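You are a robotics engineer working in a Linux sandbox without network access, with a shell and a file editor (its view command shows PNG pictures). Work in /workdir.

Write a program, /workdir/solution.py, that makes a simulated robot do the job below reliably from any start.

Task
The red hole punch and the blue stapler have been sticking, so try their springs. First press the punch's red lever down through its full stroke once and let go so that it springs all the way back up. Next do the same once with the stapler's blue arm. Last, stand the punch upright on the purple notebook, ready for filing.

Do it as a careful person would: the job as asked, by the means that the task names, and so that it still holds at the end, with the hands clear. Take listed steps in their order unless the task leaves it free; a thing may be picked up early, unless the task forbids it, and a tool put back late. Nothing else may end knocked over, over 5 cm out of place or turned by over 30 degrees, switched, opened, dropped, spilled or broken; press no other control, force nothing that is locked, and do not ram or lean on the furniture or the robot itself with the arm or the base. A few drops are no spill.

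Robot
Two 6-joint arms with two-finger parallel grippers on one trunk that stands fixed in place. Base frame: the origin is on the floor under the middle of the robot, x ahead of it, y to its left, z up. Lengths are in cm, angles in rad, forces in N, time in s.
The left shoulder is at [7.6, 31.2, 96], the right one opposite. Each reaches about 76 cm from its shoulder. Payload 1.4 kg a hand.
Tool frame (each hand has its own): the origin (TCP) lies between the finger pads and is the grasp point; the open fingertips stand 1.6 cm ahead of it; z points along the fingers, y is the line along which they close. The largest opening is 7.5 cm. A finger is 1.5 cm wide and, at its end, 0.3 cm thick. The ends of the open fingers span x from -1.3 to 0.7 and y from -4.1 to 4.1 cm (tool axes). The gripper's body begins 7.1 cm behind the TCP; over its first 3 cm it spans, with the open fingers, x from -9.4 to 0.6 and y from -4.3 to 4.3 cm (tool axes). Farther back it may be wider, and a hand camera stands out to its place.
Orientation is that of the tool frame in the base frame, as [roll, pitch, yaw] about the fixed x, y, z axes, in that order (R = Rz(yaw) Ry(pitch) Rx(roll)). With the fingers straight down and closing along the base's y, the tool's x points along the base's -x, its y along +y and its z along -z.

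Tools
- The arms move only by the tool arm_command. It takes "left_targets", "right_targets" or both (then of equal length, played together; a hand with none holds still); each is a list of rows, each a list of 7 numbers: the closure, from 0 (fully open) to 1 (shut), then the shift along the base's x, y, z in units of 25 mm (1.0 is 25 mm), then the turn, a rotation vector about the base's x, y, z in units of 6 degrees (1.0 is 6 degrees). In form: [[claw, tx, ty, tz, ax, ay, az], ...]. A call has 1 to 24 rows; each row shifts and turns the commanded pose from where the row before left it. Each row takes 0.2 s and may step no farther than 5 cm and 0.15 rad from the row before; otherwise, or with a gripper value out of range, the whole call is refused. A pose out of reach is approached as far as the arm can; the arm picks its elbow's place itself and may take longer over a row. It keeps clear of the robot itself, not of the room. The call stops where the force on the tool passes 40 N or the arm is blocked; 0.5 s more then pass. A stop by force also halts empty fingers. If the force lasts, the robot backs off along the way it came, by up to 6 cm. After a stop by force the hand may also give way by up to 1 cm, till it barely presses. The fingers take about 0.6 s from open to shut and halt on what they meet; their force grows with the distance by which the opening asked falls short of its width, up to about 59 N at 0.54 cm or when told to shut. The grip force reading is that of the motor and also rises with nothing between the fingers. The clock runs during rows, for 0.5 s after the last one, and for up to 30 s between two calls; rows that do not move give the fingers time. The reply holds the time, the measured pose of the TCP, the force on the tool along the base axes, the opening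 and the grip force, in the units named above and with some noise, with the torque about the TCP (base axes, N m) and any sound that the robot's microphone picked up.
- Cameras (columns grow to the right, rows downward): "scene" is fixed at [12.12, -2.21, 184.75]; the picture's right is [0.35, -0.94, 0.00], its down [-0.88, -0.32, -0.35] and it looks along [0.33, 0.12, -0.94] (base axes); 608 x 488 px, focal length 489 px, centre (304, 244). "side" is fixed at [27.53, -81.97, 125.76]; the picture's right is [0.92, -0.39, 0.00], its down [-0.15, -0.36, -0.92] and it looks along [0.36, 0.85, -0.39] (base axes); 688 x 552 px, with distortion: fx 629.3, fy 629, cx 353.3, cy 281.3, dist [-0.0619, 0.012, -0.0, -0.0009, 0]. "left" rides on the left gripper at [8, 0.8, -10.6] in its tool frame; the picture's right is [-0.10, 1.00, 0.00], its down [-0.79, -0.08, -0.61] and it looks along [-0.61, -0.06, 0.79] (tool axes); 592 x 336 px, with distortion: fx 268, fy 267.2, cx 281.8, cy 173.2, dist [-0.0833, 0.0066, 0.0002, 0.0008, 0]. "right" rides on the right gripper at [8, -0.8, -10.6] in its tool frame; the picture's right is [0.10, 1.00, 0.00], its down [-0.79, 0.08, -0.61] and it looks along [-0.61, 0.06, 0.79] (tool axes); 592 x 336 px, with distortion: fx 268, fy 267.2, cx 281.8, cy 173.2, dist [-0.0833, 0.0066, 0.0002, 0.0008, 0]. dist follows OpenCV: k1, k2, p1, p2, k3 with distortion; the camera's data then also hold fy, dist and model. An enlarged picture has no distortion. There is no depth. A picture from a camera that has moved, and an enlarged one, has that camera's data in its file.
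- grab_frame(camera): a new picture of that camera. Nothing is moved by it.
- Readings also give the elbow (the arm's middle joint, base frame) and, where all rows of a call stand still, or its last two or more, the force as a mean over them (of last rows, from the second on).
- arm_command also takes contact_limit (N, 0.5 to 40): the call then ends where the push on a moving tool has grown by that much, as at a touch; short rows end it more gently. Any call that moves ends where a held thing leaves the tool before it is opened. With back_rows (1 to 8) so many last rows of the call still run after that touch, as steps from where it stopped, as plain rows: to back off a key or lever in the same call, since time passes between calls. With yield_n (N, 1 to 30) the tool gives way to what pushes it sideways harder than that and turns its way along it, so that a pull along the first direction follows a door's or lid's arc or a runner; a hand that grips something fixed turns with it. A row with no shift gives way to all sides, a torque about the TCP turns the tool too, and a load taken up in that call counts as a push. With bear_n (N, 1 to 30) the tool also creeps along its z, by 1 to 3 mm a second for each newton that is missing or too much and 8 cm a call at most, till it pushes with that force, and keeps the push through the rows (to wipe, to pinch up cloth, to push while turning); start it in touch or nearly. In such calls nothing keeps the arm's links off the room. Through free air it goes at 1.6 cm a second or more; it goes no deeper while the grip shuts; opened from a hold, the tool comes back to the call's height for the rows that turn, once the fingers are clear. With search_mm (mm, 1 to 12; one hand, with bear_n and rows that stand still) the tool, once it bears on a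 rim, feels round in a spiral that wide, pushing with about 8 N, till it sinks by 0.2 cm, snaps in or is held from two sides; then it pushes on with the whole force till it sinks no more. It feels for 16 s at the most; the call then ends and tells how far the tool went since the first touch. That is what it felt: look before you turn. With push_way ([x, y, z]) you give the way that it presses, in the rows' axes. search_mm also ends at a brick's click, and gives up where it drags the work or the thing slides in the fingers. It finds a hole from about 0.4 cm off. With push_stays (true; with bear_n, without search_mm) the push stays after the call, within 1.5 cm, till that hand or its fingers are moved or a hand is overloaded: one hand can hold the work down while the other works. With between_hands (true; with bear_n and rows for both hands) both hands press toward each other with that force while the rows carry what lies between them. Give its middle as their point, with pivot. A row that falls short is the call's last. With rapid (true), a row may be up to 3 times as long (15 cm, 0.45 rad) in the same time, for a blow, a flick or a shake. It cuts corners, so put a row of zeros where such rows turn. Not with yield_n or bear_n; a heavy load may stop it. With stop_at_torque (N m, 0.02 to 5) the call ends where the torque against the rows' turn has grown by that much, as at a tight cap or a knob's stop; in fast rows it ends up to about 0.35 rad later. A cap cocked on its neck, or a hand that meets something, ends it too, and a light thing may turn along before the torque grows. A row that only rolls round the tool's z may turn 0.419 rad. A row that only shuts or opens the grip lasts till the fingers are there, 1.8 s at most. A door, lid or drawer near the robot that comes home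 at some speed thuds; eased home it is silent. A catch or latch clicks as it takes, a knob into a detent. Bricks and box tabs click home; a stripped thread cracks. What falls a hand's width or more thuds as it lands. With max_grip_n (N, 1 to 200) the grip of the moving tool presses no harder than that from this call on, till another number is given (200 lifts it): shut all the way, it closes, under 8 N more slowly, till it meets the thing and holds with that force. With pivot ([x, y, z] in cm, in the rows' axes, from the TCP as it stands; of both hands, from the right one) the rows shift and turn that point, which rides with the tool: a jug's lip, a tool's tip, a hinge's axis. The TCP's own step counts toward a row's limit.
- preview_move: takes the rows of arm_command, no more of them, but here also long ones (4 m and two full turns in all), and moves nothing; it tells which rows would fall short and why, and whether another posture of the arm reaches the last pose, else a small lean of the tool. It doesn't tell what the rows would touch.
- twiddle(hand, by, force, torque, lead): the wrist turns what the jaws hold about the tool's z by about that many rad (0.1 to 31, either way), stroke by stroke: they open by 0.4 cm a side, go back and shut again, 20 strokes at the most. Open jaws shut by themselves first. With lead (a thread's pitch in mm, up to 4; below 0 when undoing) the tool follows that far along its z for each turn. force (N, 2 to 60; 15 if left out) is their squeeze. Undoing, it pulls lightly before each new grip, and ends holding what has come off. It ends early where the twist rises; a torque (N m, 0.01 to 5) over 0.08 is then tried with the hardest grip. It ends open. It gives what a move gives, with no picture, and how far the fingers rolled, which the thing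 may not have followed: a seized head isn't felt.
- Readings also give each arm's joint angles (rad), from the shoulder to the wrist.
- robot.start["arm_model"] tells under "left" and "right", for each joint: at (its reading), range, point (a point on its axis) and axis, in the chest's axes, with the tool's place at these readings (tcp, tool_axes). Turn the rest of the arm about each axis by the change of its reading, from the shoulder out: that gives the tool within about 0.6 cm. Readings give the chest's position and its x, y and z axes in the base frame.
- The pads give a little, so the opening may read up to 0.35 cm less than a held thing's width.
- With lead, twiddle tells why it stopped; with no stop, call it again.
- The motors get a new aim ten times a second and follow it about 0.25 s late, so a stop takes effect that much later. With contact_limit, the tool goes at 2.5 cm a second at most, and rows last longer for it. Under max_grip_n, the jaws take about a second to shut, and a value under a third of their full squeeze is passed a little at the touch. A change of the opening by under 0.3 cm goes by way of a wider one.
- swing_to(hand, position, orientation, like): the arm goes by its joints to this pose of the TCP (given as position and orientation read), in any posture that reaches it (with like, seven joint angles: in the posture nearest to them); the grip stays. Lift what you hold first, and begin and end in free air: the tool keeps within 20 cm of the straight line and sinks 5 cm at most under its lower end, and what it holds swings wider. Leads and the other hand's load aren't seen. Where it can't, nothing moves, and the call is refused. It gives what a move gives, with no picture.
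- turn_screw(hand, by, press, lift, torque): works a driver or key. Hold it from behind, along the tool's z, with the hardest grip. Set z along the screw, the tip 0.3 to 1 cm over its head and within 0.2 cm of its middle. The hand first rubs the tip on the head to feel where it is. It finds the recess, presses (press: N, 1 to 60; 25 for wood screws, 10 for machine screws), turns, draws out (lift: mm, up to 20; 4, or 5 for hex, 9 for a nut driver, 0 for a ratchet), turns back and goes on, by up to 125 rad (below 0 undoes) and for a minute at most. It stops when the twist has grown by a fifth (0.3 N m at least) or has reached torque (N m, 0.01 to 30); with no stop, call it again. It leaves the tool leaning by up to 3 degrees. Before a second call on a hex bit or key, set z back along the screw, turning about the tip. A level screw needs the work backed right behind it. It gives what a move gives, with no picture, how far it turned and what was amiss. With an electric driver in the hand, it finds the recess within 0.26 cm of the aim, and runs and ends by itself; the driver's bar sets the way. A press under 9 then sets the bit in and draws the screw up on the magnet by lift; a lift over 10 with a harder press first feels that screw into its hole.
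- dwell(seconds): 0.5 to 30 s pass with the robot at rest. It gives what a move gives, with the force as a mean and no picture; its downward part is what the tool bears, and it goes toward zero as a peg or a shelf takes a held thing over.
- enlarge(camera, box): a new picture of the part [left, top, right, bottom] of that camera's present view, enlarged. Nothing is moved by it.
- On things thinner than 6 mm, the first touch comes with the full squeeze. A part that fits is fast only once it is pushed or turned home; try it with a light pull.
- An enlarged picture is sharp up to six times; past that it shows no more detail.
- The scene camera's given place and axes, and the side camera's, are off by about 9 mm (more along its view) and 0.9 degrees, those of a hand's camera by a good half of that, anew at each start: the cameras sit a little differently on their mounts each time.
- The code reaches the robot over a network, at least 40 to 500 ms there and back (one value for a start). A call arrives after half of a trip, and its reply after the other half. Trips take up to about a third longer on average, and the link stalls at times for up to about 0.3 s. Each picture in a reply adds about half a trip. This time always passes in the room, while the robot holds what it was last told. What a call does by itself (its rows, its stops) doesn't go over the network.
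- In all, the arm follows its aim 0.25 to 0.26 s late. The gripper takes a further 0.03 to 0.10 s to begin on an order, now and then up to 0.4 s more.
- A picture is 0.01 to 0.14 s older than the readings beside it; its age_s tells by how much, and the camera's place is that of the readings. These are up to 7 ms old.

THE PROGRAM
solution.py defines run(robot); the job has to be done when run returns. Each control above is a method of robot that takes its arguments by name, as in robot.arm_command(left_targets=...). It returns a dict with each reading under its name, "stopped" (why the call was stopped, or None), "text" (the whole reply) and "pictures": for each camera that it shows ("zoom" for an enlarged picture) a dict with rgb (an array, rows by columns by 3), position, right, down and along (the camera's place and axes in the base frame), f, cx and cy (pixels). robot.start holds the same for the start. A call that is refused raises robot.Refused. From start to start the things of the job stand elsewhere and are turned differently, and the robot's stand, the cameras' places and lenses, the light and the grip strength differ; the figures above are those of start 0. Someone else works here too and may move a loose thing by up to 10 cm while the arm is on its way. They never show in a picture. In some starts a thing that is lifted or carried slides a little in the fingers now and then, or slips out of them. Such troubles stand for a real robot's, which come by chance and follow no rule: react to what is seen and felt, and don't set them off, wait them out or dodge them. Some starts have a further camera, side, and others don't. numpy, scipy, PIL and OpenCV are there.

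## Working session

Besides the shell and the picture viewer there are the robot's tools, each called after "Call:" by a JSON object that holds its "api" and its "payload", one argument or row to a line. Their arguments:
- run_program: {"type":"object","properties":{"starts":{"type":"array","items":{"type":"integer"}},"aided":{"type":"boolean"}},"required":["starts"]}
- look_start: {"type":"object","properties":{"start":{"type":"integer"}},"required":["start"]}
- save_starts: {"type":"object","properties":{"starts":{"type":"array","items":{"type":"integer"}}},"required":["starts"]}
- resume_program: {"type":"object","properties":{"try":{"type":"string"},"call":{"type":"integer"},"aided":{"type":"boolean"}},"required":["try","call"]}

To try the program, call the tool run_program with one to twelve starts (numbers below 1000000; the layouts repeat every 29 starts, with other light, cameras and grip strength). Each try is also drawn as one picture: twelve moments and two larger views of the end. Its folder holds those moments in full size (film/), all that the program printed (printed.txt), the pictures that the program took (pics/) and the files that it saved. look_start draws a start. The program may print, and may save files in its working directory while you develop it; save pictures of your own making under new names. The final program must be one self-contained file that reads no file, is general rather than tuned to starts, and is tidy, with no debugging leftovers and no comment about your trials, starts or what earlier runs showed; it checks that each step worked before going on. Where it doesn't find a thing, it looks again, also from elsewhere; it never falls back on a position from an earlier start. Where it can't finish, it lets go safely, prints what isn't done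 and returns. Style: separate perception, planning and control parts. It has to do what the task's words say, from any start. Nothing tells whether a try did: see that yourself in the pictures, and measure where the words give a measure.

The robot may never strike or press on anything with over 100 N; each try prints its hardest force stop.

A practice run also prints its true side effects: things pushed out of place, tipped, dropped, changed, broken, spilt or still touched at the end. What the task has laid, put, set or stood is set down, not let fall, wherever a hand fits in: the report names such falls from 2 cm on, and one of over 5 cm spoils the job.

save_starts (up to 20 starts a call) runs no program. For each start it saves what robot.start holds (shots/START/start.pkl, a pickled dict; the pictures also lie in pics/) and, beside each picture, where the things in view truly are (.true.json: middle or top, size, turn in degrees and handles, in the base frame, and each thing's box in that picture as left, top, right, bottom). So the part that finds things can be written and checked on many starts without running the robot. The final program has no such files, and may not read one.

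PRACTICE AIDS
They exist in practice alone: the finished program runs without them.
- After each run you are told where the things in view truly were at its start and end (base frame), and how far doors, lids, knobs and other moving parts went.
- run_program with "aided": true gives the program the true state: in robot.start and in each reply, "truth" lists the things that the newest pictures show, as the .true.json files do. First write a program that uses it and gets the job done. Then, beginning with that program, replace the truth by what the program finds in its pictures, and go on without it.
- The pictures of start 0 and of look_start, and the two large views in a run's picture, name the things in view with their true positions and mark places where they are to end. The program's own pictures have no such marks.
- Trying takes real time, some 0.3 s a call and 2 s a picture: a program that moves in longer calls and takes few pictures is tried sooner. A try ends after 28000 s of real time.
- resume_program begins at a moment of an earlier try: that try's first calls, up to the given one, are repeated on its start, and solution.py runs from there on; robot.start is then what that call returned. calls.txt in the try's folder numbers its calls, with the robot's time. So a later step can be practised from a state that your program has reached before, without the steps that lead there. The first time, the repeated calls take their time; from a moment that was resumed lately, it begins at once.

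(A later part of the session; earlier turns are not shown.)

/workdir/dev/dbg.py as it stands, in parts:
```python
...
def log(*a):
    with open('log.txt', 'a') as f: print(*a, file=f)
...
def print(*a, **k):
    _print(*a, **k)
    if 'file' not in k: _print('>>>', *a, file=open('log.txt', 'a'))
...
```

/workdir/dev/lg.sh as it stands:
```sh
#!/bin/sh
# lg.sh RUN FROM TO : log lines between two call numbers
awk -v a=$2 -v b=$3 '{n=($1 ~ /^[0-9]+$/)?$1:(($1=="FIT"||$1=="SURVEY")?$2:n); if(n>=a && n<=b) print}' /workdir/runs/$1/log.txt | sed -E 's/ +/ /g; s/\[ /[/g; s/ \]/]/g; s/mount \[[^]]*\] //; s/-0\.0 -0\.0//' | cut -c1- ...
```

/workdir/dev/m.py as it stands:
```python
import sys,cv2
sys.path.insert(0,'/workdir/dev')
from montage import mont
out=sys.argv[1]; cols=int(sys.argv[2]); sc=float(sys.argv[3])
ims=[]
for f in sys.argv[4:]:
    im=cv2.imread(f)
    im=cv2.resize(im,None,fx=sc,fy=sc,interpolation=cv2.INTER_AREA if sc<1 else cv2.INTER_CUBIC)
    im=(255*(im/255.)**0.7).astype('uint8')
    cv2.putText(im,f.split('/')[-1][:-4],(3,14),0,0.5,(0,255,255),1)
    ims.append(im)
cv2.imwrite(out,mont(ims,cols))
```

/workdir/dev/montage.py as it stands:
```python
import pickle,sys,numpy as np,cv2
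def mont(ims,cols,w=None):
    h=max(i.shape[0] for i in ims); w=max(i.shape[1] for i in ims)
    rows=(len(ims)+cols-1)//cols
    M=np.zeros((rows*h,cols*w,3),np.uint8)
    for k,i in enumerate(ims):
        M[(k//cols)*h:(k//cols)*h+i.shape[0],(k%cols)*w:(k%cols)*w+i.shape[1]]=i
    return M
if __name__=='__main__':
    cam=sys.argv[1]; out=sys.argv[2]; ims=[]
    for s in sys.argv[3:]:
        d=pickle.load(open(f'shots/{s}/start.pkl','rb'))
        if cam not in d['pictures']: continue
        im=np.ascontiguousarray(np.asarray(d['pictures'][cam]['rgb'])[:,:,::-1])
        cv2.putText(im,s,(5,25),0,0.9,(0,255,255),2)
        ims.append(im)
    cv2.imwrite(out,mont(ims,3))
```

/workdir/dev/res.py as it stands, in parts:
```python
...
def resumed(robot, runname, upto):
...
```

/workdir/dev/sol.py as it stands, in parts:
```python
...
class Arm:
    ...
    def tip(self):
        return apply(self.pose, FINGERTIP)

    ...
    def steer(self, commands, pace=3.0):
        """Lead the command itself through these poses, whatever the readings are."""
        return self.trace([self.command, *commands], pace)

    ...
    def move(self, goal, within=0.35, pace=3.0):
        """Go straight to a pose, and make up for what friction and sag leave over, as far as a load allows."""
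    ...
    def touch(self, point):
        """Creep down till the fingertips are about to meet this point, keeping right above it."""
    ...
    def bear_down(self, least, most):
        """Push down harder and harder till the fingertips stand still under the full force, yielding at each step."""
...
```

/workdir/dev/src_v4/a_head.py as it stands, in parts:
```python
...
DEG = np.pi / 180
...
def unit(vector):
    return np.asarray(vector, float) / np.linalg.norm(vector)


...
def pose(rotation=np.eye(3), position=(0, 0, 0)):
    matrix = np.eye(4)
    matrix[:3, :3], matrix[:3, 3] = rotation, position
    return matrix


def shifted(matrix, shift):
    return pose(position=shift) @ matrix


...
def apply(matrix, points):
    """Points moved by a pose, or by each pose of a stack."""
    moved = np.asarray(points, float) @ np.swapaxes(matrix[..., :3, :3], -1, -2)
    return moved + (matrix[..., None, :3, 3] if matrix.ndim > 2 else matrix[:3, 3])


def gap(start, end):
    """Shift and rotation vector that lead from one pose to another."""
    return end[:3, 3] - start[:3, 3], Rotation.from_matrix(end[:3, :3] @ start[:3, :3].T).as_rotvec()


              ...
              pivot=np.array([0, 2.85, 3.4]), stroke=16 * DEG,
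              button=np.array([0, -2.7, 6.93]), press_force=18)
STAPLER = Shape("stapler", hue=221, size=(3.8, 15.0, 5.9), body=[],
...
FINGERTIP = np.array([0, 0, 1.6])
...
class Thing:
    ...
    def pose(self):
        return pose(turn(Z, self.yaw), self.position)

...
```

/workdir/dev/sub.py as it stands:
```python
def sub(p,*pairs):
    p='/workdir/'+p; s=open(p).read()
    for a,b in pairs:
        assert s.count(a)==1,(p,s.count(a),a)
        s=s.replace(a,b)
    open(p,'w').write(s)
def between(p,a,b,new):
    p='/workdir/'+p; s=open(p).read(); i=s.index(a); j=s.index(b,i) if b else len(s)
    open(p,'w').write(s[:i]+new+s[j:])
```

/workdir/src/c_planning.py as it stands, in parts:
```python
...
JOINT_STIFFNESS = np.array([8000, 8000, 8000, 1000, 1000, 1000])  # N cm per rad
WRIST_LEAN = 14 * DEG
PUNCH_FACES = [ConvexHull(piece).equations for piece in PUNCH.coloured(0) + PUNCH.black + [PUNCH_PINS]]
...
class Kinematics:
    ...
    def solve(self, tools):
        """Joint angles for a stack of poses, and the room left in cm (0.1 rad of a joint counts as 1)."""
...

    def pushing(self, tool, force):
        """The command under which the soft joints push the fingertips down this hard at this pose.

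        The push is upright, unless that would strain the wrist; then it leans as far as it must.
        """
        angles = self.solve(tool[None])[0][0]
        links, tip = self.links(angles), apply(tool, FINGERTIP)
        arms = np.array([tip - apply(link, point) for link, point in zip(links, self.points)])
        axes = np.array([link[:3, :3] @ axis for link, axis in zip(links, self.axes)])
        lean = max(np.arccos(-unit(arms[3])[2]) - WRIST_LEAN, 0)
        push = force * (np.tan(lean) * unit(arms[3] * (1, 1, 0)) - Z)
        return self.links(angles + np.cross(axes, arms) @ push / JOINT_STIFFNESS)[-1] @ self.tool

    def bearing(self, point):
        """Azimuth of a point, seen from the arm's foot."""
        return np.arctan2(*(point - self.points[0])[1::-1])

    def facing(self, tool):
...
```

Call:
{"api": "resume_program", "payload": {
  "try": "027_start99",
  "call": 72,
  "aided": true
}}

```text
start 99: the program ran to its end; ended at 125 s after 19 calls; force stops 0; side effects: hole punch lever is still touched; picture: runs/028_start99/film.png
truly, at the start (base frame, cm): hole punch lever middle [51.6, 25.4, 85.8], turned to -0.0 degrees (shut 0.0, open 16.0); stapler arm middle [59.1, 10.0, 84.1], turned to -0.0 degrees (shut 0.0, open 9.0); hole punch middle [51.4, 24.4, 81.9], turned 169.0 degrees; notebook middle [58.0, -22.8, 80.6], turned 98.0 degrees; sponge middle [58.7, -40.0, 81.6]; mug middle [60.7, -3.0, 84.7], turned 150.0 degrees; spray bottle middle [76.7, -38.0, 93.5], turned -90.0 degrees; spray bottle trigger middle [76.7, -34.3, 102.5], turned to -0.0 degrees (shut 0.0, open 20.0); tumbler middle [78.7, -10.0, 84.6], turned 0.0 degrees
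truly, at the end (base frame, cm): hole punch lever middle [53.0, 23.0, 101.3], turned to -0.0 degrees (shut 0.0, open 16.0); stapler arm middle [59.1, 10.0, 84.1], turned to -0.0 degrees (shut 0.0, open 9.0); hole punch middle [52.3, 22.0, 97.4], turned 153.0 degrees; notebook middle [58.0, -22.8, 80.6], turned 98.0 degrees; stapler middle [59.0, 10.0, 81.6], turned 0.0 degrees; pencil pot middle [79.7, 27.0, 84.9], turned 0.0 degrees; paper tray middle [66.7, 51.0, 83.2], turned -90.0 degrees; blank sheet of paper middle [66.7, 51.0, 80.4], its own corners [[51.9, 40.5, 80.4], [81.5, 40.5, 80.4], [81.5, 61.5, 80.4], [51.9, 61.5, 80.4]], 100% lying open; lid middle [78.7, 3.0, 101.0], turned -90.0 degrees; mug middle [60.7, -3.0, 84.7], turned 150.0 degrees; desk lamp plug middle [88.8, 36.0, 97.0], turned -90.0 degrees; water bottle middle [78.7, 3.0, 90.6], turned -90.0 degrees; top sideboard drawer middle [61.1, 20.0, 63.0], slid to 0.0 (shut 0.0, open 30.8); sponge middle [58.7, -40.0, 81.6]
truly, parts that move: hole punch lever turns from 0 (shut) to 16 (open) degrees: -0 at the start, -0 to 16 on the way, -0 at the end; stapler arm turns from 0 (shut) to 9 (open) degrees: -0 at the start, -0 to 9 on the way, -0 at the end; spray bottle trigger turns from 0 (shut) to 20 (open) degrees: -0 at the start, -0 to -0 on the way, -0 at the end; top sideboard drawer slides from 0 (shut) to 308 (open) mm: 0 at the start, 0 to 0 on the way, 0 at the end
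```

```bash
cd /workdir && cut -c1-200 runs/028_start99/log.txt; ls runs/028_start99/pics; python3 dev/m.py dev/m1.png 3 1 $(ls runs/028_start99/pics/*left.png | sed -n '1p;4p;7p')
```

```text
   REL tcp [ 4.18 -3.79  7.47] fingers [-0.95  0.33 -0.06] normal [-0.02 -0.23 -0.97] grip 50.2
[[ 1.   -0.06  0.08  0.6  -0.46 -1.01 -0.22]
 [ 1.   -0.06  0.08  0.6  -0.46 -1.01 -0.22]
 [ 1.   -0.06  0.08  0.6  -0.46 -1.01 -0.22]
 [ 1.   -0.06  0.08  0.6  -0.46 -1.01 -0.22]
 [ 1.   -0.06  0.08  0.6  -0.46 -1.01 -0.22]
 [ 1.   -0.06  0.08  0.6  -0.46 -1.01 -0.22]]
  74 l [0. 0. 0.] -> [49.98 27.32 94.22] F [ 5.2  0.7 -3.7] w 0.91 sl35 P[50.7, 24.6, 86.7] y-177 t31 (far_down 12 side 29) -0.0 -0.0 
   REL tcp [ 4.18 -4.03  7.45] fingers [-0.94  0.33 -0.05] normal [-0.03 -0.23 -0.97] grip 49.7
  76 l [0. 0. 0.] -> [50.19 27.38 94.88] F [ 1.9  0.4 -1.9] w 0.91 sl27 P[51.8, 24.4, 87.7] y-179 t24 (far_down 10 side 22) -0.0 -0.0 
   REL tcp [ 4.13 -3.96  7.37] fingers [-0.94  0.33 -0.06] normal [-0.02 -0.22 -0.97] grip 49.5
  78 l [0. 0. 0.] -> [50.33 27.36 94.91] F [-2.9 -1.5  1. ] w 0.91 sl21 P[52.6, 23.9, 88.1] y179 t17 (far_down 6 side 16) -0.0 -0.0 
   REL tcp [ 4.15 -4.    7.4 ] fingers [-0.94  0.33 -0.06] normal [-0.02 -0.23 -0.97] grip 49.7
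  80 l [0. 0. 0.] -> [50.59 27.28 94.91] F [ 0.5 -0.5 -0.6] w 0.91 sl14 P[53.6, 23.5, 88.6] y177 t10 (far_down 3 side 10) -0.0 -0.0 
   REL tcp [ 4.25 -3.91  7.39] fingers [-0.95  0.33 -0.06] normal [-0.02 -0.23 -0.97] grip 50.0
  82 l [0. 0. 0.] -> [50.78 27.19 95.02] F [ 3.5  1.1 -2. ] w 0.91 sl7 P[54.4, 23.1, 89.2] y176 t4 (far_down 0 side 3) -0.0 -0.0 
   REL tcp [ 4.22 -3.83  7.46] fingers [-0.93  0.34 -0.06] normal [-0.02 -0.23 -0.97] grip 50.0
  84 l [0. 0. 0.] -> [50.84 27.03 95.08] F [-2.5  0.5  2. ] w 0.91 sl-0 P[55.0, 22.6, 89.9] y173 t3 (far_down -2 side -2) -0.0 -0.0 
   REL tcp [ 4.49 -3.65  7.41] fingers [-0.95  0.31 -0.05] normal [-0.03 -0.23 -0.97] grip 49.8
  86 l [-0.16  0.19  1.5 ] -> [50.74 27.32 95.84] F [ 3.3 -0.8 -3.5] w 0.9 sl0 P[53.2, 21.2, 90.1] y153 t2 (far_down -3 side 2) -0.0 -0.0 
   REL tcp [ 5.14 -4.08  7.7 ] fingers [-1.   -0.03  0.03] normal [-0.02 -0.25 -0.97] grip 23.9
  87 l [-0.16  0.19  1.5 ] -> [50.48 27.33 97.57] F [ 2.1 -0.3 -8.9] w 0.9 sl-0 P[52.9, 21.1, 91.8] y153 t2 (far_down -2 side 2) -0.0 -0.0 
   REL tcp [ 5.17 -4.19  7.68] fingers [-1.   -0.02  0.03] normal [-0.03 -0.24 -0.97] grip 50.7
  88 l [-0.16  0.19  1.5 ] -> [50.3  27.6  98.87] F [ 0.  -0.7 -8.9] w 0.9 sl0 P[52.7, 21.4, 93.0] y153 t2 (far_down -2 side 2) -0.0 -0.0 
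   REL tcp [ 5.2  -4.22  7.7 ] fingers [-1.   -0.03  0.04] normal [-0.03 -0.23 -0.97] grip 50.2
  89 l [-0.16  0.19  1.5 ] -> [ 50.16  27.79 100.25] F [ 0.2 -1.3 -8.2] w 0.9 sl0 P[52.6, 21.6, 94.4] y153 t2 (far_down -1 side 2) -0.0 -0.0 
   REL tcp [ 5.23 -4.31  7.59] fingers [-1.   -0.03  0.04] normal [-0.03 -0.21 -0.98] grip 49.8
  90 l [-0.16  0.19  1.5 ] -> [ 50.03  27.98 101.66] F [-2.5 -1.8 -7.5] w 0.9 sl0 P[52.4, 21.8, 95.8] y153 t2 (far_down -1 side 2) -0.0 -0.0 
   REL tcp [ 5.16 -4.27  7.65] fingers [-1.   -0.03  0.04] normal [-0.03 -0.22 -0.97] grip 49.9
  91 l [-0.16  0.19  1.5 ] -> [ 49.91  28.21 103.25] F [ 0.8 -0.9 -8.5] w 0.9 sl0 P[52.3, 22.0, 97.4] y153 t2 (far_down -2 side 2) -0.0 -0.0 
   REL tcp [ 5.14 -4.17  7.78] fingers [-1.   -0.03  0.03] normal [-0.02 -0.25 -0.97] grip 50.1
091_left.json
091_left.png
093_left.json
093_left.png
095_left.json
095_left.png
098_left.json
098_left.png
100_left.json
100_left.png
102_left.json
102_left.png
104_left.json
104_left.png
```

View /workdir/dev/m1.png

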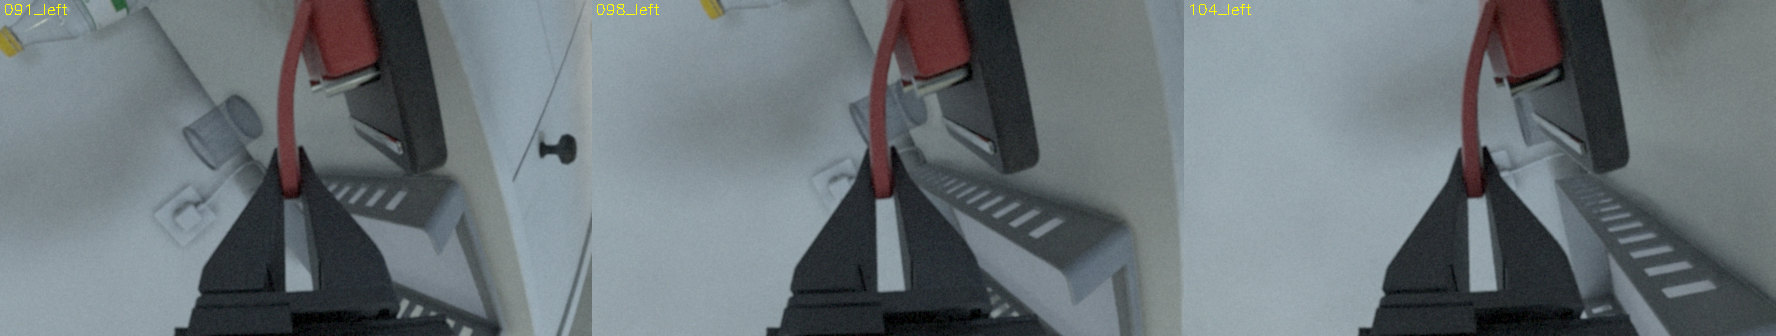

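```bash
cd /workdir
grep -l bear_n dev/*.py; sh dev/lg.sh 022_start7 4 30 170; head -30 dev/t_block3.py; grep -h -o "stopped[^;]*blocked[^;]*;" runs/*/calls.txt | sort | uniq -c | sort -rn | head -5
```

```text
SURVEY 5 hole punch [68.7 24.74 80.02] y-115 m0.97; stapler [63.44 5.05 80.] y-90 m0.96; notebook [65.49 -26.84 80.03] y180 m0.98; off [0. 0. 0.] front [0. 51.2]
PLAN left slope 60 y_z 0.50
 6 l swing -> [61.53 28.79 96.45] F [-0.8 -0.4 -0.1] w 7.5 sl59 P[69.2, 24.6, 81.9] y-115 t0  
FIT 7 hole punch [69.27 24.94 80.] yaw -111.3 ang -0.0 skew [-1.8 2.27 0.79] m 0.98 c 13 d [0.56 0.2 -0.03] ERR [0.07 0.34 -0.] 3.7
 8 l [0. 0. 0.] -> [61.74 28.97 96.36] F [-3. -0.1 -0.7] w 0.0 sl59 P[69.2, 24.6, 81.9] y-115 t0  
 9 l [4.21 -3. -4.55] -> [65.77 26.4 91.93] F [-10.9 2.5 -1.8] w 0.0 sl58 P[69.2, 24.6, 81.9] y-115 t0  
FIT 10 hole punch [69.23 24.14 80.11] yaw -111.1 ang -0.0 skew [-1.8 2.63 1.24] m 0.99 c 9 d [-0.04 -0.81 0.12] ERR [0.03 -0.46 0.11] 3.9
 11 l [0.07 -0.8 -0.2] -> [65.95 25.55 91.71] F [-7.7 1.7 -1.2] w 0.0 sl58 P[69.2, 24.6, 81.9] y-115 t0  
 12 l [-0.06 -0.29 -0.8] -> [66.01 25.28 90.96] F [3.5 0.1 1.7] w 0.0 sl58 P[69.2, 24.6, 81.9] y-115 t0  
 13 l [-0.1 -0.1 -0.8] -> [65.87 25.24 90.04] F [1.3 0.4 1.6] w 0.0 sl58 P[69.2, 24.6, 81.9] y-115 t0  
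 14 l [-0. -0.08 -0.8] -> [66. 25.13 89.67] F [0.4 0.8 2.2] w 0.0 sl58 P[69.2, 24.6, 81.9] y-115 t0  
 15 l [-0.1 0. -0.8] -> [66.18 25.01 89.01] F [5. -0.5 2.3] w 0.0 sl57 P[69.2, 24.6, 81.9] y-115 t0  
FIT 16 hole punch [69.16 24.05 80.2] yaw -110.8 ang -0.0 skew [-1.97 2.72 1.41] m 0.99 c 10 d [-0.07 -0.09 0.09] ERR [-0.04 -0.55 0.2] 4.2
 17 l [-0.64 0.27 -1.65] -> [66.35 25.01 88.87] F [5.1 -0.9 1.7] w 0.0 sl56 P[69.2, 24.6, 81.9] y-115 t0  
 18 l [-0.57 0.11 -1.68] -> [66.6 25.09 88.65] F [-0.5 -0.4 4.8] w 0.0 sl56 P[69.2, 24.6, 81.9] y-115 t0 0.2 -0.0 
 19 l [-0.55 0.21 -1.75] -> [66.56 25.11 88.27] F [-11.8 0.8 6.4] w 0.0 sl57 P[69.2, 24.6, 81.9] y-115 t0 2.8 -0.0 
 20 l [-0.42 0.07 -0.96] -> [66.48 25.16 88.07] F [-1.4 -0.9 9.3] w 0.0 sl57 P[69.2, 24.6, 81.9] y-115 t0 5.2 -0.0 
 21 l [-0.97 0.19 -1.62] -> [66.34 25.24 87.63] F [-8.1 -0.7 11.] w 0.0 sl58 P[69.2, 24.6, 81.9] y-115 t0 8.6 -0.0 
 22 l [-0.55 0.13 -0.94] -> [66.27 25.31 87.42] F [1.2 -2.2 14.4] w 0.0 sl57 P[69.2, 24.6, 81.9] y-115 t0 10.6 -0.0 
 23 l [-1.03 0.2 -1.54] -> [66.14 25.34 86.99] F [-2.7 -1.7 15.5] w 0.0 sl58 P[69.2, 24.6, 81.9] y-115 t0 14.1 -0.0 
 24 l [-0.57 0.09 -0.89] -> [66.1 25.34 86.89] F [-2.7 -1.5 17.5] w 0.0 sl57 P[69.2, 24.6, 81.9] y-115 t0 14.8 -0.0 
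 25 l [-0.44 0.05 -0.6] -> [66.06 25.35 86.76] F [-10. -0.6 17.1] w 0.0 sl57 P[69.2, 24.6, 81.9] y-115 t0 15.3 -0.0 
 26 l [-0.06 0.01 -0.11] -> [66.07 25.35 86.74] F [-3.8 -2.3 18.6] w 0.0 sl57 P[69.2, 24.6, 81.9] y-115 t0 16.0 -0.0 
FIT 27 hole punch [68.28 24.66 79.93] yaw -111.1 ang 4.7 skew [-0.99 4.82 1.61] m 0.96 c 39 d [-0.95 0.52 -0.18] ERR [-0.92 0.06 -0.07] 3.9
FIT 27 hole punch [69.14 24.31 79.67] yaw -110.6 ang 16.8 skew [-2.11 1.68 1.43] m 0.99 c 19 d [-0.09 0.18 -0.44] ERR [-0.06 -0.29 -0.33] 4.4
 28 l [6.01 -0.28 16.93] -> [65.9 25.83 92.99] F [-12.3 2.1 -2.8] w 0.0 sl58 P[69.3, 24.6, 81.9] y-115 t0  
 29 l [-3.65 2.76 3.18] -> [62.31 28.66 95.98] F [9.2 -2.3 2.5] w 0.0 sl58 P[69.3, 24.6, 81.9] y-115 t0  
 30 l [0. 0. 0.] -> [62.28 28.64 95.85] F [5.6 -0.9 0.8] w 7.47 sl58 P[69.3, 24.6, 81.9] y-115 t0  
import sys,re,glob; sys.path.insert(0,'/workdir/dev')
from t_stiff import *
out=[]
for f in sorted(glob.glob('/workdir/runs/01[2-9]*/dump.pkl')):
    run=f.split('/')[-2]
    D=pickle.load(open(f,'rb')); K={s:Kinematics(D['start'],s) for s in SIDES}; cmd={}; last={}
    for n,c,sd,kw,r,st in D['moves']:
        P=pose(Rotation.from_euler('xyz',r['orientation']).as_matrix(),r['position'])
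        if c=='swing_to': cmd[sd]=pose(Rotation.from_euler('xyz',kw['orientation']).as_matrix(),kw['position'])
        elif sd in cmd:
            rows=kw[sd+'_targets']; tot=len(rows); still=sum(not np.any(x[1:]) for x in rows)
            for row in rows:
                row=np.array(row); C=cmd[sd]; cmd[sd]=pose(Rotation.from_rotvec(row[4:]*6*DEG).as_matrix()@C[:3,:3],C[:3,3]+row[1:4]*2.5)
            ref=last[sd] if st else P
            q=K[sd].solve(ref[None])[0][0]; qc,room=K[sd].solve(cmd[sd][None]); e=(qc[0]-q)/DEG; s,ro=gap(ref,cmd[sd])
            moved=np.linalg.norm(P[:3,3]-last[sd][:3,3])
            line=f"{run} {n} e {e.round(1)} |d| {np.linalg.norm(s):.1f} rot {np.linalg.norm(ro)/DEG:.1f} rows {tot} still {still} moved {moved:.1f} w {r['gripper_width']}"
            if st and 'blocked' in st: print('STOP',line)
            elif not st and still>=2 and moved<.4: out.append((np.linalg.norm(s),np.abs(e).max(),line))
        if st: cmd.pop(sd,None)
        last[sd]=P
for k in (0,1):
    for o in sorted(out,key=lambda o:-o[k])[:6]: print('ok',o[2])
```

```bash
cd /workdir && python3 dev/t_block3.py 2>&1 | cut -c1-200 | tail -40; grep -h -i "block" runs/*/log.txt | sed 's/.*\(stopped\|: the\)/\1/' | cut -c1-150 | sort | uniq -c | sort -rn | head -5
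```

```text
STOP 012_start12 100 e [  4.2   8.2   6.6 -26.   11.2  -1.2] |d| 4.3 rot 13.2 rows 5 still 0 moved 10.6 w 0.92
STOP 013_start2 25 e [ 0.3  2.6  5.8  7.   0.  -2.1] |d| 10.5 rot 15.6 rows 3 still 2 moved 2.1 w 0.0
STOP 013_start2 68 e [-0.   5.6  3.4  7.1 -0.5  0.1] |d| 10.7 rot 16.1 rows 3 still 2 moved 1.6 w 0.0
STOP 014_start2 26 e [ 0.7  8.2  4.   7.5  2.4 -1.2] |d| 14.1 rot 19.9 rows 1 still 0 moved 2.3 w 0.0
STOP 015_start3 76 e [ 0.2  0.2 -0.8 -8.4 -0.1  1.5] |d| 4.0 rot 9.1 rows 3 still 2 moved 3.9 w 0.91
ok 013_start2 23 e [ 0.2  2.3  2.9  9.7  0.1 -2.1] |d| 8.8 rot 15.0 rows 3 still 2 moved 0.1 w 0.0
ok 013_start2 22 e [ 0.1  2.2  2.   8.9  0.3 -1.9] |d| 7.6 rot 13.1 rows 3 still 2 moved 0.2 w 0.0
ok 013_start2 21 e [ 0.1  1.5  2.3  6.4  0.4 -1.3] |d| 6.2 rot 10.4 rows 3 still 2 moved 0.2 w 0.0
ok 013_start2 108 e [ 0.3  5.4  2.6 -3.8 -1.1  0.1] |d| 5.6 rot 4.4 rows 3 still 2 moved 0.1 w 0.0
ok 012_start12 20 e [ 0.2  5.6  3.  -4.6 -1.5  0.2] |d| 5.4 rot 4.3 rows 3 still 2 moved 0.1 w 0.0
ok 014_start2 120 e [ 0.3 -0.7 -1.2 -7.   0.5  1.2] |d| 5.0 rot 9.2 rows 3 still 2 moved 0.2 w 0.9
ok 013_start2 23 e [ 0.2  2.3  2.9  9.7  0.1 -2.1] |d| 8.8 rot 15.0 rows 3 still 2 moved 0.1 w 0.0
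ok 013_start2 22 e [ 0.1  2.2  2.   8.9  0.3 -1.9] |d| 7.6 rot 13.1 rows 3 still 2 moved 0.2 w 0.0
ok 013_start2 175 e [ 0.2 -1.1 -0.3 -7.4  0.5  1.1] |d| 4.9 rot 9.1 rows 3 still 2 moved 0.3 w 0.9
ok 014_start2 120 e [ 0.3 -0.7 -1.2 -7.   0.5  1.2] |d| 5.0 rot 9.2 rows 3 still 2 moved 0.2 w 0.9
ok 015_start5 84 e [-0.  -1.  -1.1 -6.8 -0.6  0.8] |d| 4.8 rot 8.8 rows 3 still 2 moved 0.2 w 0.88
ok 014_start2 125 e [ 0.2 -0.8 -1.1 -6.7  0.4  1.1] |d| 4.9 rot 8.9 rows 3 still 2 moved 0.1 w 0.9
     30 : the arm was blocked; the commanded pose is now the measured 
     16 recovery blocked
      4 : the arm was blocked; the commanded pose is now the measured one
      4 : the arm was blocked (hand on something outside); the commanded pose is now the measured one
      3 : the arm was blocked (hand on something outside); the command
```

```bash
cd /workdir && sed -i "s#runs/01\[2-9\]\*#runs/02[1257]*#" dev/t_block3.py && sed -i 's/elif not st and still>=2 and moved<.4/elif not st and moved<.4/' dev/t_block3.py && python3 dev/t_block3.py 2>&1 | cut -c1-200 | tail -20; sh dev/lg.sh 013_start2 19 26 170;  sh dev/lg.sh 014_start2 22 27 170
```

```text
STOP 021_start2 24 e [ 0.6  7.1  2.6  6.8  2.  -1.2] |d| 11.7 rot 16.7 rows 1 still 0 moved 2.5 w 0.0
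STOP 022_start3 88 e [ 0.2 -0.1 -0.5 -7.9 -0.2  1.4] |d| 4.0 rot 8.7 rows 3 still 2 moved 4.2 w 0.94
STOP 025_start33 70 e [ -0.2  -4.3  -3.  -11.3  -0.1  -1.1] |d| 12.5 rot 18.7 rows 3 still 0 moved 0.3 w 0.9
ok 022_start1 41 e [ 1.2  7.2  3.8  6.8  3.3 -1. ] |d| 13.2 rot 18.1 rows 1 still 0 moved 0.0 w 0.0
ok 022_start1 40 e [ 1.2  7.2  3.6  6.9  3.3 -1. ] |d| 13.1 rot 18.0 rows 1 still 0 moved 0.1 w 0.0
ok 027_start97 25 e [ 0.3  7.2  3.4  7.4  1.1 -1. ] |d| 12.6 rot 18.3 rows 1 still 0 moved 0.0 w 0.0
ok 022_start10 23 e [ 1.   6.9  4.   6.2  3.5 -0.9] |d| 12.4 rot 17.5 rows 1 still 0 moved 0.1 w 0.0
ok 022_start7 26 e [-0.8  7.   4.1  6.  -2.9  1.1] |d| 12.1 rot 17.3 rows 1 still 0 moved 0.0 w 0.0
ok 022_start7 25 e [-0.8  6.9  4.2  5.8 -2.9  1. ] |d| 12.0 rot 17.1 rows 1 still 0 moved 0.1 w 0.0
ok 021_start2 69 e [ 0.2  1.9 -7.9  4.5 -0.4  0.3] |d| 2.5 rot 1.6 rows 3 still 3 moved 0.2 w 0.9
ok 027_start97 25 e [ 0.3  7.2  3.4  7.4  1.1 -1. ] |d| 12.6 rot 18.3 rows 1 still 0 moved 0.0 w 0.0
ok 022_start1 41 e [ 1.2  7.2  3.8  6.8  3.3 -1. ] |d| 13.2 rot 18.1 rows 1 still 0 moved 0.0 w 0.0
ok 022_start1 40 e [ 1.2  7.2  3.6  6.9  3.3 -1. ] |d| 13.1 rot 18.0 rows 1 still 0 moved 0.1 w 0.0
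ok 027_start97 24 e [ 0.3  6.6  3.   7.   1.  -0.8] |d| 11.6 rot 16.8 rows 1 still 0 moved 0.1 w 0.0
ok 022_start7 26 e [-0.8  7.   4.1  6.  -2.9  1.1] |d| 12.1 rot 17.3 rows 1 still 0 moved 0.0 w 0.0
 19 l [-0.5 0.03 -1.] -> [69.54 25.5 84.56] F [6.4 0.3 4.] w 0.0 P[59.4, 25.3, 81.9] y130 t0 2.0 -0.0 
 20 l [-0.8 0. -1.] -> [69.66 25.59 84.65] F [9. 0.3 3.4] w 0.0 P[59.4, 25.3, 81.9] y130 t0 2.6 -0.0 
 21 l [-0.8 -0.06 -1.] -> [69.73 25.55 84.79] F [9.4 -0.1 3.8] w 0.0 P[59.4, 25.3, 81.9] y130 t0 2.4 -0.0 
 22 l [-0.8 -0.03 -1.] -> [69.72 25.54 84.97] F [9.6 -0.2 4.2] w 0.0 P[59.4, 25.3, 81.9] y130 t0 2.1 -0.0 
 23 l [-0.8 -0.03 -1.] -> [69.72 25.66 84.92] F [10.5 -0.1 4.6] w 0.0 P[59.4, 25.3, 81.9] y130 t0 2.9 -0.0 
 24 l [-0.8 -0.12 -1.] -> [69.2 25.62 84.31] F [8.4 0.2 6.4] w 0.0 P[58.6, 25.2, 81.9] y130 t0 7.5 -0.0 
 25 l [-0.73 -0.09 -1.] -> [70.1 25.55 86.16] F [10. 0.8 6.8] w 0.0 P[58.6, 25.2, 81.9] y130 t0 0.1 -0.0 stopped in row 3 (left hand): the arm was blocked (hand on someth
 26 l [-0.8 -0.14 -1.] -> [69.87 25.52 86.19] F [7.9 0.7 1.1] w 0.0 P[58.6, 25.2, 81.9] y130 t0 0.5 -0.0 
 22 l [-0.9 0.08 -1.69] -> [68.36 25.09 85.98] F [-8. 1. 11.1] w 0.0 sl54 P[66.7, 22.7, 81.9] y137 t0 14.1 -0.0 
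 23 l [-0.4 0.06 -0.95] -> [68.39 25.12 85.69] F [-3.4 2.2 13.6] w 0.0 sl53 P[66.7, 22.7, 81.9] y137 t0 16.0 -0.0 
 24 l [-1.01 0.04 -1.69] -> [68.37 25.11 85.6] F [-8.3 0.9 16.2] w 0.0 sl53 P[66.7, 22.7, 81.9] y137 t0 16.0 -0.0 
 25 l [-1.1 0.01 -1.45] -> [68.32 25.12 85.49] F [-12.5 2.3 18.6] w 0.0 sl54 P[66.7, 22.7, 81.9] y137 t0 16.0 -0.0 
 26 l [-0.28 0.02 -0.35] -> [69.25 24.82 87.6] F [-4.1 1.2 2.1] w 0.0 sl50 P[66.8, 22.7, 81.9] y136 t0 3.1 -0.0 : the arm was blocked (hand on something outside); the com
FIT 27 hole punch [67.07 22.3 79.36] yaw 137.0 ang 4.9 skew [-1.84 0.96 1.37] m 1.00 c 48 d [0.21 -0.34 0.16] ERR [0.27 -0.4 -0.64] 1.0
FIT 27 hole punch [67.02 22.28 79.5] yaw 137.2 ang 6.7 skew [-1.83 1.46 1.35] m 1.00 c 49 d [0.16 -0.36 0.3] ERR [0.22 -0.42 -0.5] 1.2
```

```bash
cd /workdir && cat > dev/t_pr.py <<'E'
import sys,re,glob,numpy as np
for pat in sys.argv[1:]:
  for d in sorted(glob.glob(f'/workdir/runs/{pat}*'),key=lambda s:int(s.split('start')[1])):
    R=[]
    for l in open(d+'/log.txt'):
        m=re.match(r'\s+(\d+) [lr] .* -> \[(.*?)\] F \[(.*?)\] w (\S+) sl(\S+) P\[(.*?)\] y(\S+) t\d+ (\S+) (\S+)',l)
        if m and m[4]=='0.0' and float(m[8])>0.5: R.append((*map(float,m[2].split()),float(m[3].split()[2]),float(m[5]),*map(float,m[6].split(',')),float(m[7]),float(m[8])))
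    if len(R)<3: continue
    R=np.array(R); k=np.argmax(R[:,-1]>=15.95) if R[:,-1].max()>=15.95 else len(R)-1; A=R[:k+1]
    b=np.radians(A[-1,8]+90); tip=A[:,:2]+np.outer(1.6*np.cos(np.radians(A[:,4])),[1,0])-A[:,5:7]; yl=tip@[np.cos(b),np.sin(b)]
    print(d.split('/')[-1],f'x{A[0,5]:.0f} b{np.degrees(b):.0f} sl{A[0,4]:.0f} r {-np.polyfit(np.radians(A[:,-1]),A[:,2],1)[0]:.1f} y {yl[0]:.1f}->{yl[-1]:.1f} F',*[f'{a:.0f}:{f:.0f}' for a,f in R[:,[-1,3]]])
E
python3 dev/t_pr.py 021 022 025 027
```

```text
021_start2 x67 b227 sl55 r 7.9 y -3.0->-3.5 F 3:6 5:7 7:8 10:9 12:11 14:12 16:15 1:4
022_start0 x57 b-30 sl67 r 7.1 y -2.7->-3.7 F 1:5 3:6 8:8 11:10 13:11 15:13 16:16 16:16
022_start1 x69 b95 sl48 r 8.0 y -2.7->-3.2 F 3:6 5:7 8:8 11:9 13:12 16:13 16:15 16:16 16:18
022_start3 x54 b-62 sl71 r 7.7 y -2.7->-3.5 F 1:5 1:3 3:5 6:6 10:9 13:11 15:12 16:14 16:18 16:16
022_start7 x69 b-25 sl57 r 6.9 y -1.8->-2.4 F 3:6 5:9 9:11 11:14 14:16 15:18 15:17 16:19
022_start10 x67 b83 sl54 r 7.7 y -2.1->-2.7 F 2:6 5:7 9:10 10:12 14:12 16:13 16:16 16:18
022_start12 x51 b259 sl72 r 6.9 y -2.7->-3.5 F 1:7 4:6 7:9 10:10 13:13 15:14 16:16 16:18
025_start33 x56 b100 sl71 r 6.6 y -2.5->-3.1 F 1:3 3:7 5:8 6:8 11:10 13:13 15:14 16:17 16:19
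025_start34 x62 b-62 sl58 r 7.3 y -2.5->-3.2 F 2:4 3:6 3:4 4:6 7:9 9:11 12:11 16:14 16:16 16:17 16:19
025_start35 x52 b88 sl68 r 6.8 y -2.3->-3.0 F 2:5 4:8 7:11 9:10 11:12 14:13 16:17 16:18
025_start37 x63 b29 sl60 r 7.6 y -2.5->-3.3 F 4:4 7:9 10:9 12:12 15:13 16:12 16:17 16:17
025_start38 x61 b31 sl63 r 7.9 y -3.0->-3.6 F 5:5 5:6 7:8 10:10 13:11 14:10 16:15 16:14 16:18
025_start40 x59 b-19 sl66 r 7.5 y -2.7->-3.5 F 3:5 7:7 9:9 14:12 14:11 16:13 16:16 16:17
025_start42 x54 b19 sl75 r 7.1 y -2.6->-3.3 F 2:6 6:7 11:10 13:11 16:12 16:12 16:16 16:18
025_start43 x58 b66 sl64 r 7.4 y -2.8->-3.5 F 3:5 4:6 6:9 11:11 15:12 16:13 16:17 16:17
027_start87 x57 b-30 sl70 r 7.7 y -3.3->-3.9 F 5:6 7:8 9:7 12:10 15:10 16:13 16:16 16:19
027_start88 x63 b100 sl53 r 7.0 y -2.8->-3.4 F 2:6 5:8 7:8 10:12 12:13 14:13 16:16 16:16
027_start90 x53 b-57 sl70 r 7.9 y -2.9->-3.7 F 2:3 4:6 5:6 9:8 12:9 15:12 15:13 16:17 16:18
027_start91 x56 b100 sl65 r 6.7 y -2.3->-3.0 F 3:5 5:7 5:9 10:10 13:12 14:14 16:15 16:18
027_start92 x62 b-62 sl58 r 7.8 y -2.8->-3.9 F 1:4 2:3 3:7 7:6 10:8 13:11 15:13 15:14 16:17 16:17
027_start94 x69 b-24 sl50 r 16.9 y -1.2->-0.6 F 1:2 3:5 2:6 2:6 2:6 1:3 2:5 4:7 2:7 2:7 2:8 2:6 2:4 2:7 1:3 2:4 3:6
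027_start95 x58 b25 sl64 r 7.5 y -2.7->-3.6 F 2:3 5:5 7:6 10:8 12:11 15:12 16:14 16:18 16:17
027_start97 x67 b83 sl55 r 7.7 y -2.3->-3.0 F 3:5 3:7 8:9 10:9 12:12 13:11 16:15 16:16 16:18Traceback (most recent call last):
  File "/workdir/dev/t_pr.py", line 7, in <module>
    if m and m[4]=='0.0' and float(m[8])>0.5: R.append((*map(float,m[2].split()),float(m[3].split()[2]),float(m[5]),*map(float,m[6].split(',')),float(m[7]),float(m[8])))
                             ~~~~~^^^^^^
ValueError: could not convert string to float: '(far_down'
```

```bash
cd /workdir && python3 - <<'E'
import sys; sys.path.insert(0,'dev')
from sub import *
between('src/c_planning.py','    def pushing(self','    def bearing','''    def pushing(self, tool, force):
        """The command under which the soft joints push the fingertips down this hard at this pose.

        The push is upright, unless that would strain the wrist; then it leans as far as it must.
        """
        angles = self.solve(tool[None])[0][0]
        links, tip = self.links(angles), apply(tool, FINGERTIP)
        arms = np.array([tip - apply(link, point) for link, point in zip(links, self.points)])
        axes = np.array([link[:3, :3] @ axis for link, axis in zip(links, self.axes)])
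        for lean in np.linspace(0, max(np.arccos(-unit(arms[3])[2]) - WRIST_LEAN, 0), 12):
            push = force * (np.tan(lean) * unit(arms[3] * (1, 1, 0)) - Z)
            lags = np.cross(axes, arms) @ push / JOINT_STIFFNESS
            if np.linalg.norm(lags @ axes) < MOST_LAG:
                break
        return self.links(angles + lags)[-1] @ self.tool

''')
sub('src/c_planning.py',("WRIST_LEAN = 14 * DEG","WRIST_LEAN, MOST_LAG = 14 * DEG, 14 * DEG"))
sub('src/a_head.py',("button=np.array([0, -2.7, 6.93]), press_force=18","button=np.array([0, -3.2, 7.02]), press_force=17"))
E
cat > dev/x6.py <<'E'
CASE = ('027_start94', 13)
def experiment(robot):
    job = resumed(robot, *CASE[:2]); a = job.arms['left']; home = a.pose; back = unit(home[:3, 2] * (-1, -1, 0))
    for shift in (0, 0.8, 1.6):
        if shift:
            a.move(shifted(home, 2 * Z + shift * back), within=.5); a.touch(apply(home, FINGERTIP) + shift * back - 0.6 * Z)
        log('TRY', shift); start = a.tip
        try:
            for _ in a.bear_down(4, 17):
                log('   tip', a.tip - start, 'lag', np.linalg.norm(gap(a.pose, a.command)[0]).round(1), (np.linalg.norm(gap(a.pose, a.command)[1]) / DEG).round(1))
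                if np.linalg.norm((a.tip - start)[:2]) > 2: break
        except Setback as e: log(e)
        a.steer([shifted(home, 4 * Z)], pace=2.0)
E
sh dev/build.sh dev/dbg.py dev/res.py dev/x6.py
```

```text
(no output)
```

Call:
{"api": "resume_program", "payload": {
  "try": "027_start94",
  "call": 13,
  "aided": true
}}

```text
start 94: the program ran to its end; ended at 63 s after 41 calls; force stops 0; side effects: none; picture: runs/029_start94/film.png
truly, at the start (base frame, cm): hole punch lever middle [68.3, 25.0, 85.8], turned to -0.0 degrees (shut 0.0, open 16.0); stapler arm middle [64.1, 5.0, 84.1], turned to -0.0 degrees (shut 0.0, open 9.0); hole punch middle [69.2, 24.6, 81.9], turned -115.0 degrees; notebook middle [66.0, -27.0, 80.6], turned 0.0 degrees
truly, at the end (base frame, cm): hole punch lever middle [68.2, 25.0, 85.8], turned to -0.0 degrees (shut 0.0, open 16.0); stapler arm middle [64.1, 5.0, 84.1], turned to -0.0 degrees (shut 0.0, open 9.0); hole punch middle [69.2, 24.6, 81.9], turned -115.0 degrees; notebook middle [66.0, -27.0, 80.6], turned 0.0 degrees; pencil pot middle [84.7, 22.0, 84.9], turned 0.0 degrees; stapler middle [64.0, 5.0, 81.6], turned 0.0 degrees; paper tray middle [71.7, 46.0, 83.2], turned -90.0 degrees; blank sheet of paper middle [71.7, 46.0, 80.4], its own corners [[56.9, 35.5, 80.4], [86.5, 35.5, 80.4], [86.5, 56.5, 80.4], [56.9, 56.5, 80.4]], 100% lying open; desk lamp plug middle [93.8, 31.0, 97.0], turned -90.0 degrees; top sideboard drawer middle [66.1, 15.0, 63.0], slid to 0.0 (shut 0.0, open 30.8); desk lamp cord middle [91.2, 43.7, 82.4]; water bottle middle [83.7, -2.0, 90.6], turned -90.0 degrees; lid middle [83.7, -2.0, 101.0], turned -90.0 degrees; mug middle [65.7, -8.0, 84.7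], turned 150.0 degrees
truly, parts that move: hole punch lever turns from 0 (shut) to 16 (open) degrees: -0 at the start, -0 to 16 on the way, -0 at the end; stapler arm turns from 0 (shut) to 9 (open) degrees: -0 at the start, -0 to -0 on the way, -0 at the end; top sideboard drawer slides from 0 (shut) to 308 (open) mm: 0 at the start, 0 to 0 on the way, 0 at the end
```

```bash
cd /workdir && cut -c1-130 runs/029_start94/log.txt | sed 's/P\[69.2, 24.6, 81.9\]//' | paste -sd' ' | sed 's/ \+\([0-9]\+ l \[\)/\n\1/g; s/TRY/\nTRY/g; s/  */ /g'
```

```text
TRY 0
14 l [-1.64 0.21 -3.24] -> [66.53 25.03 88.88] F [11.1 -0.7 3.8] w 0.0 sl50 y-115 t0 0.9 -0.0 tip [ 0. -0.05 -0.25] lag 3.3 5.9
15 l [-1.25 0.04 -2. ] -> [66.35 24.96 88.46] F [ 8.1 -1.2 6. ] w 0.0 sl51 y-115 t0 3.9 -0.0 tip [-0.19 -0.13 -0.68] lag 5.2 8.9
16 l [-0.75 -0.03 -1.08] -> [66.58 24.87 88.17] F [10. -0.6 7.5] w 0.0 sl50 y-115 t0 5.7 -0.0 tip [ 0.06 -0.22 -0.95] lag 6.4 11.4
17 l [-0.79 -0. -1.77] -> [66.55 24.63 87.91] F [-7.8 0.6 6.4] w 0.0 sl50 y-115 t0 6.2 -0.0 tip [ 0.02 -0.46 -1.22] lag 8.1 13.7
18 l [ 0.06 -0.19 -1.12] -> [67.38 24.21 87.76] F [ 5.1 -0.9 8.9] w 0.0 sl48 y-115 t0 5.4 -0.0 tip [ 0.89 -0.89 -1.34] lag 9.4 15.6
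19 l [ 0.35 -0.33 -1.5 ] -> [69.52 23.36 87.92] F [ 0.5 -0.1 0. ] w 0.0 sl45 y-115 t0 -0.0 -0.0 : the arm w the left arm stalled in its push
20 l [-2.99 1.72 5.21] -> [65.74 24.98 91.1 ] F [ 1.1 -0.5 -2.6] w 0.0 sl53 y-115 t0 -0.0 -0.0
21 l [-0.01 0.11 0.03] -> [65.75 25.12 91.74] F [11.6 -1.6 1.4] w 0.0 sl50 y-115 t0 -0.0 -0.0
22 l [-0.02 -0.03 -0.61] -> [65.64 25.17 91.07] F [2.1 0.1 0.1] w 0.0 sl50 y-115 t0 -0.0 -0.0
23 l [ 0.06 -0.06 -0.8 ] -> [65.83 25.12 90.69] F [ 5.8 -1. 1.3] w 0.0 sl50 y-115 t0 -0.0 -0.0
24 l [-0.08 -0.02 -0.8 ] -> [65.55 25.17 89.44] F [ 6.8 -1.3 0.3] w 0.0 sl50 y-115 t0 -0.0 -0.0
25 l [ 0.13 -0.06 -0.8 ] -> [65.86 25.11 89.31] F [ 4.1 -0.6 0.8] w 0.0 sl49 y-115 t0 -0.0 -0.0 
TRY 0.8
26 l [-2.61 0.21 -3.82] -> [65.5 25.1 88.9] F [ 5.6 -1.1 4.4] w 0.0 sl50 P[69.1, 24.6, 81.9] y-115 t0 2.0 -0.0 tip [-0.38 -0.01 -0.43] lag 3.0 4.9
27 l [-0.9 0.03 -1.11] -> [65.33 25.1 88.35] F [-3.6 0.4 3.6] w 0.0 sl51 P[69.1, 24.6, 81.9] y-115 t0 6.0 -0.0 tip [-0.55 -0.01 -0.98] lag 3.8 6.3
28 l [-0.72 0.04 -1.22] -> [65.48 25.02 88.2 ] F [ 5.8 -0.8 7. ] w 0.0 sl50 P[69.1, 24.6, 81.9] y-115 t0 6.6 -0.0 tip [-0.38 -0.1 -1.11] lag 5.2 8.6
29 l [-1.18 0.03 -1.81] -> [65.25 24.99 87.87] F [ 0. -0.4 8.9] w 0.0 sl50 P[69.1, 24.6, 81.9] y-115 t0 8.6 -0.0 tip [-0.63 -0.13 -1.46] lag 7.0 11.5
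30 l [-0.84 0.02 -0.94] -> [65.05 25.01 87.42] F [ 4.8 -0.3 11.6] w 0.0 sl50 P[69.1, 24.6, 81.9] y-115 t0 12.4 -0.0 tip [-0.83 -0.1 -1.9 ] lag 7.7 13.0
31 l [-0.27 0.05 -0.76] -> [64.94 25.05 87.1 ] F [ 1.5 -0.9 11. ] w 0.0 sl50 P[69.1, 24.6, 81.9] y-115 t0 14.7 -0.0 tip [-0.94 -0.06 -2.22] lag 8.2 13.1
32 l [-0.06 0.05 -0.58] -> [64.94 25.05 87. ] F [ 4.3 -0.3 12.5] w 0.0 sl50 P[69.1, 24.6, 81.9] y-115 t0 15.7 -0.0 tip [-0.93 -0.06 -2.32] lag 8.6 13.5
33 l [ 0.09 0.03 -0.87] -> [64.97 25.13 86.88] F [-4.2 -0.4 14.3] w 0.0 sl50 P[69.1, 24.6, 81.9] y-115 t0 15.9 -0.0 tip [-0.9 0.02 -2.44] lag 9.2 13.5
34 l [-0.97 0.16 -1.39] -> [64.93 25.1 86.77] F [-7.7 -0.7 16. ] w 0.0 sl50 y-115 t0 16.0 -0.0 tip [-0.94 -0.01 -2.55] lag 10.8 15.7
35 l [-0.26 -0.01 -0.34] -> [64.93 25.17 86.76] F [-4.9 0.9 18.9] w 0.0 sl50 y-115 t0 16.0 -0.0 tip [-0.94 0.06 -2.56] lag 11.2 16.3
36 l [ 7.64 -0.56 15.81] -> [66.04 25.17 93.1 ] F [-13.5 1.3 -2.4] w 0.0 sl51 y-115 t0 -0.0 -0.0
37 l [-1.11 -0.06 -1.97] -> [64.98 25.26 90.17] F [13.3 -1.4 1.6] w 0.0 sl51 y-115 t0 -0.0 -0.0
38 l [-0.05 -0.15 0.96] -> [64.57 25.17 90.29] F [12.7 -0.2 0.6] w 0.0 sl51 y-115 t0 -0.0 -0.0
39 l [ 0.36 -0.06 0.84] -> [64.94 25.07 91.21] F [12.7 -1. 0. ] w 0.0 sl50 y-115 t0 -0.0 -0.0
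40 l [-0.01 0.02 -0.8 ] -> [64.87 25.15 90.49] F [ 8.7 -0.9 0.6] w 0.0 sl50 y-115 t0 -0.0 -0.0
41 l [ 0.04 -0.03 -0.8 ] -> [64.89 25.15 89.88] F [ 7. -1. 1.1] w 0.0 sl50 y-115 t0 -0.0 -0.0
42 l [ 0.03 -0.03 -0.8 ] -> [65.12 25.09 89.67] F [ 6.4 -0.3 1.2] w 0.0 sl49 y-115 t0 -0.0 -0.0
43 l [-0.14 0.01 -0.8 ] -> [65.48 25.06 89.3 ] F [ 8.1 -1.3 1.4] w 0.0 sl48 y-115 t0 -0.0 -0.0 
TRY 1.6
44 l [-2.07 0.43 -3.47] -> [65.01 25.06 88.97] F [ 4. -0.2 4. ] w 0.0 sl50 y-115 t0 2.0 -0.0 tip [-0.5 -0. -0.36] lag 3.0 4.6
45 l [-1.03 0.04 -1.03] -> [64.95 25.11 88.51] F [ 9. -0.4 5. ] w 0.0 sl49 y-115 t0 5.4 -0.0 tip [-0.55 0.05 -0.8 ] lag 4.1 6.7
46 l [-0.6 0.09 -1.13] -> [64.95 25.05 88.15] F [ 8.9 -1.2 7.7] w 0.0 sl49 y-115 t0 8.0 -0.0 tip [-0.54 -0.01 -1.16] lag 5.0 8.4
47 l [-0.56 -0.02 -1.03] -> [64.83 25.15 87.9 ] F [-3.8 -0.2 7. ] w 0.0 sl49 y-115 t0 9.1 -0.0 tip [-0.66 0.08 -1.41] lag 5.9 9.8
48 l [-1.38 0.2 -1.76] -> [64.72 25.26 87.57] F [ 5.5 -1.4 10.3] w 0.0 sl49 y-115 t0 11.3 -0.0 tip [-0.78 0.2 -1.75] lag 7.8 12.7
49 l [-0.14 0.12 -0.63] -> [64.61 25.28 87.16] F [ 2.8 -0.3 10.8] w 0.0 sl49 y-115 t0 14.5 -0.0 tip [-0.89 0.22 -2.16] lag 8.0 12.7
50 l [-0.23 0.04 -0.74] -> [64.57 25.3 86.93] F [ 2.8 -0.4 13. ] w 0.0 sl49 y-115 t0 16.0 -0.0 tip [-0.92 0.24 -2.38] lag 8.6 13.3
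51 l [ 0.12 0.04 -0.9 ] -> [64.6 25.31 86.86] F [-2.8 -0.8 15.4] w 0.0 sl49 y-115 t0 16.0 -0.0 tip [-0.89 0.25 -2.45] lag 9.2 13.1
52 l [-0.96 0.09 -1.34] -> [64.58 25.29 86.78] F [-4.2 0.2 17. ] w 0.0 sl49 y-115 t0 16.0 -0.0 tip [-0.91 0.23 -2.53] lag 10.8 15.5
53 l [-0.23 0. -0.32] -> [64.57 25.3 86.75] F [-6.3 0.7 17.4] w 0.0 sl49 y-115 t0 16.0 -0.0 tip [-0.92 0.23 -2.56] lag 11.1 15.9
54 l [ 7.98 -0.73 15.73] -> [65.93 25.27 93.18] F [-12.7 0.9 -3.2] w 0.0 sl51 y-115 t0 -0.0 -0.0 
```

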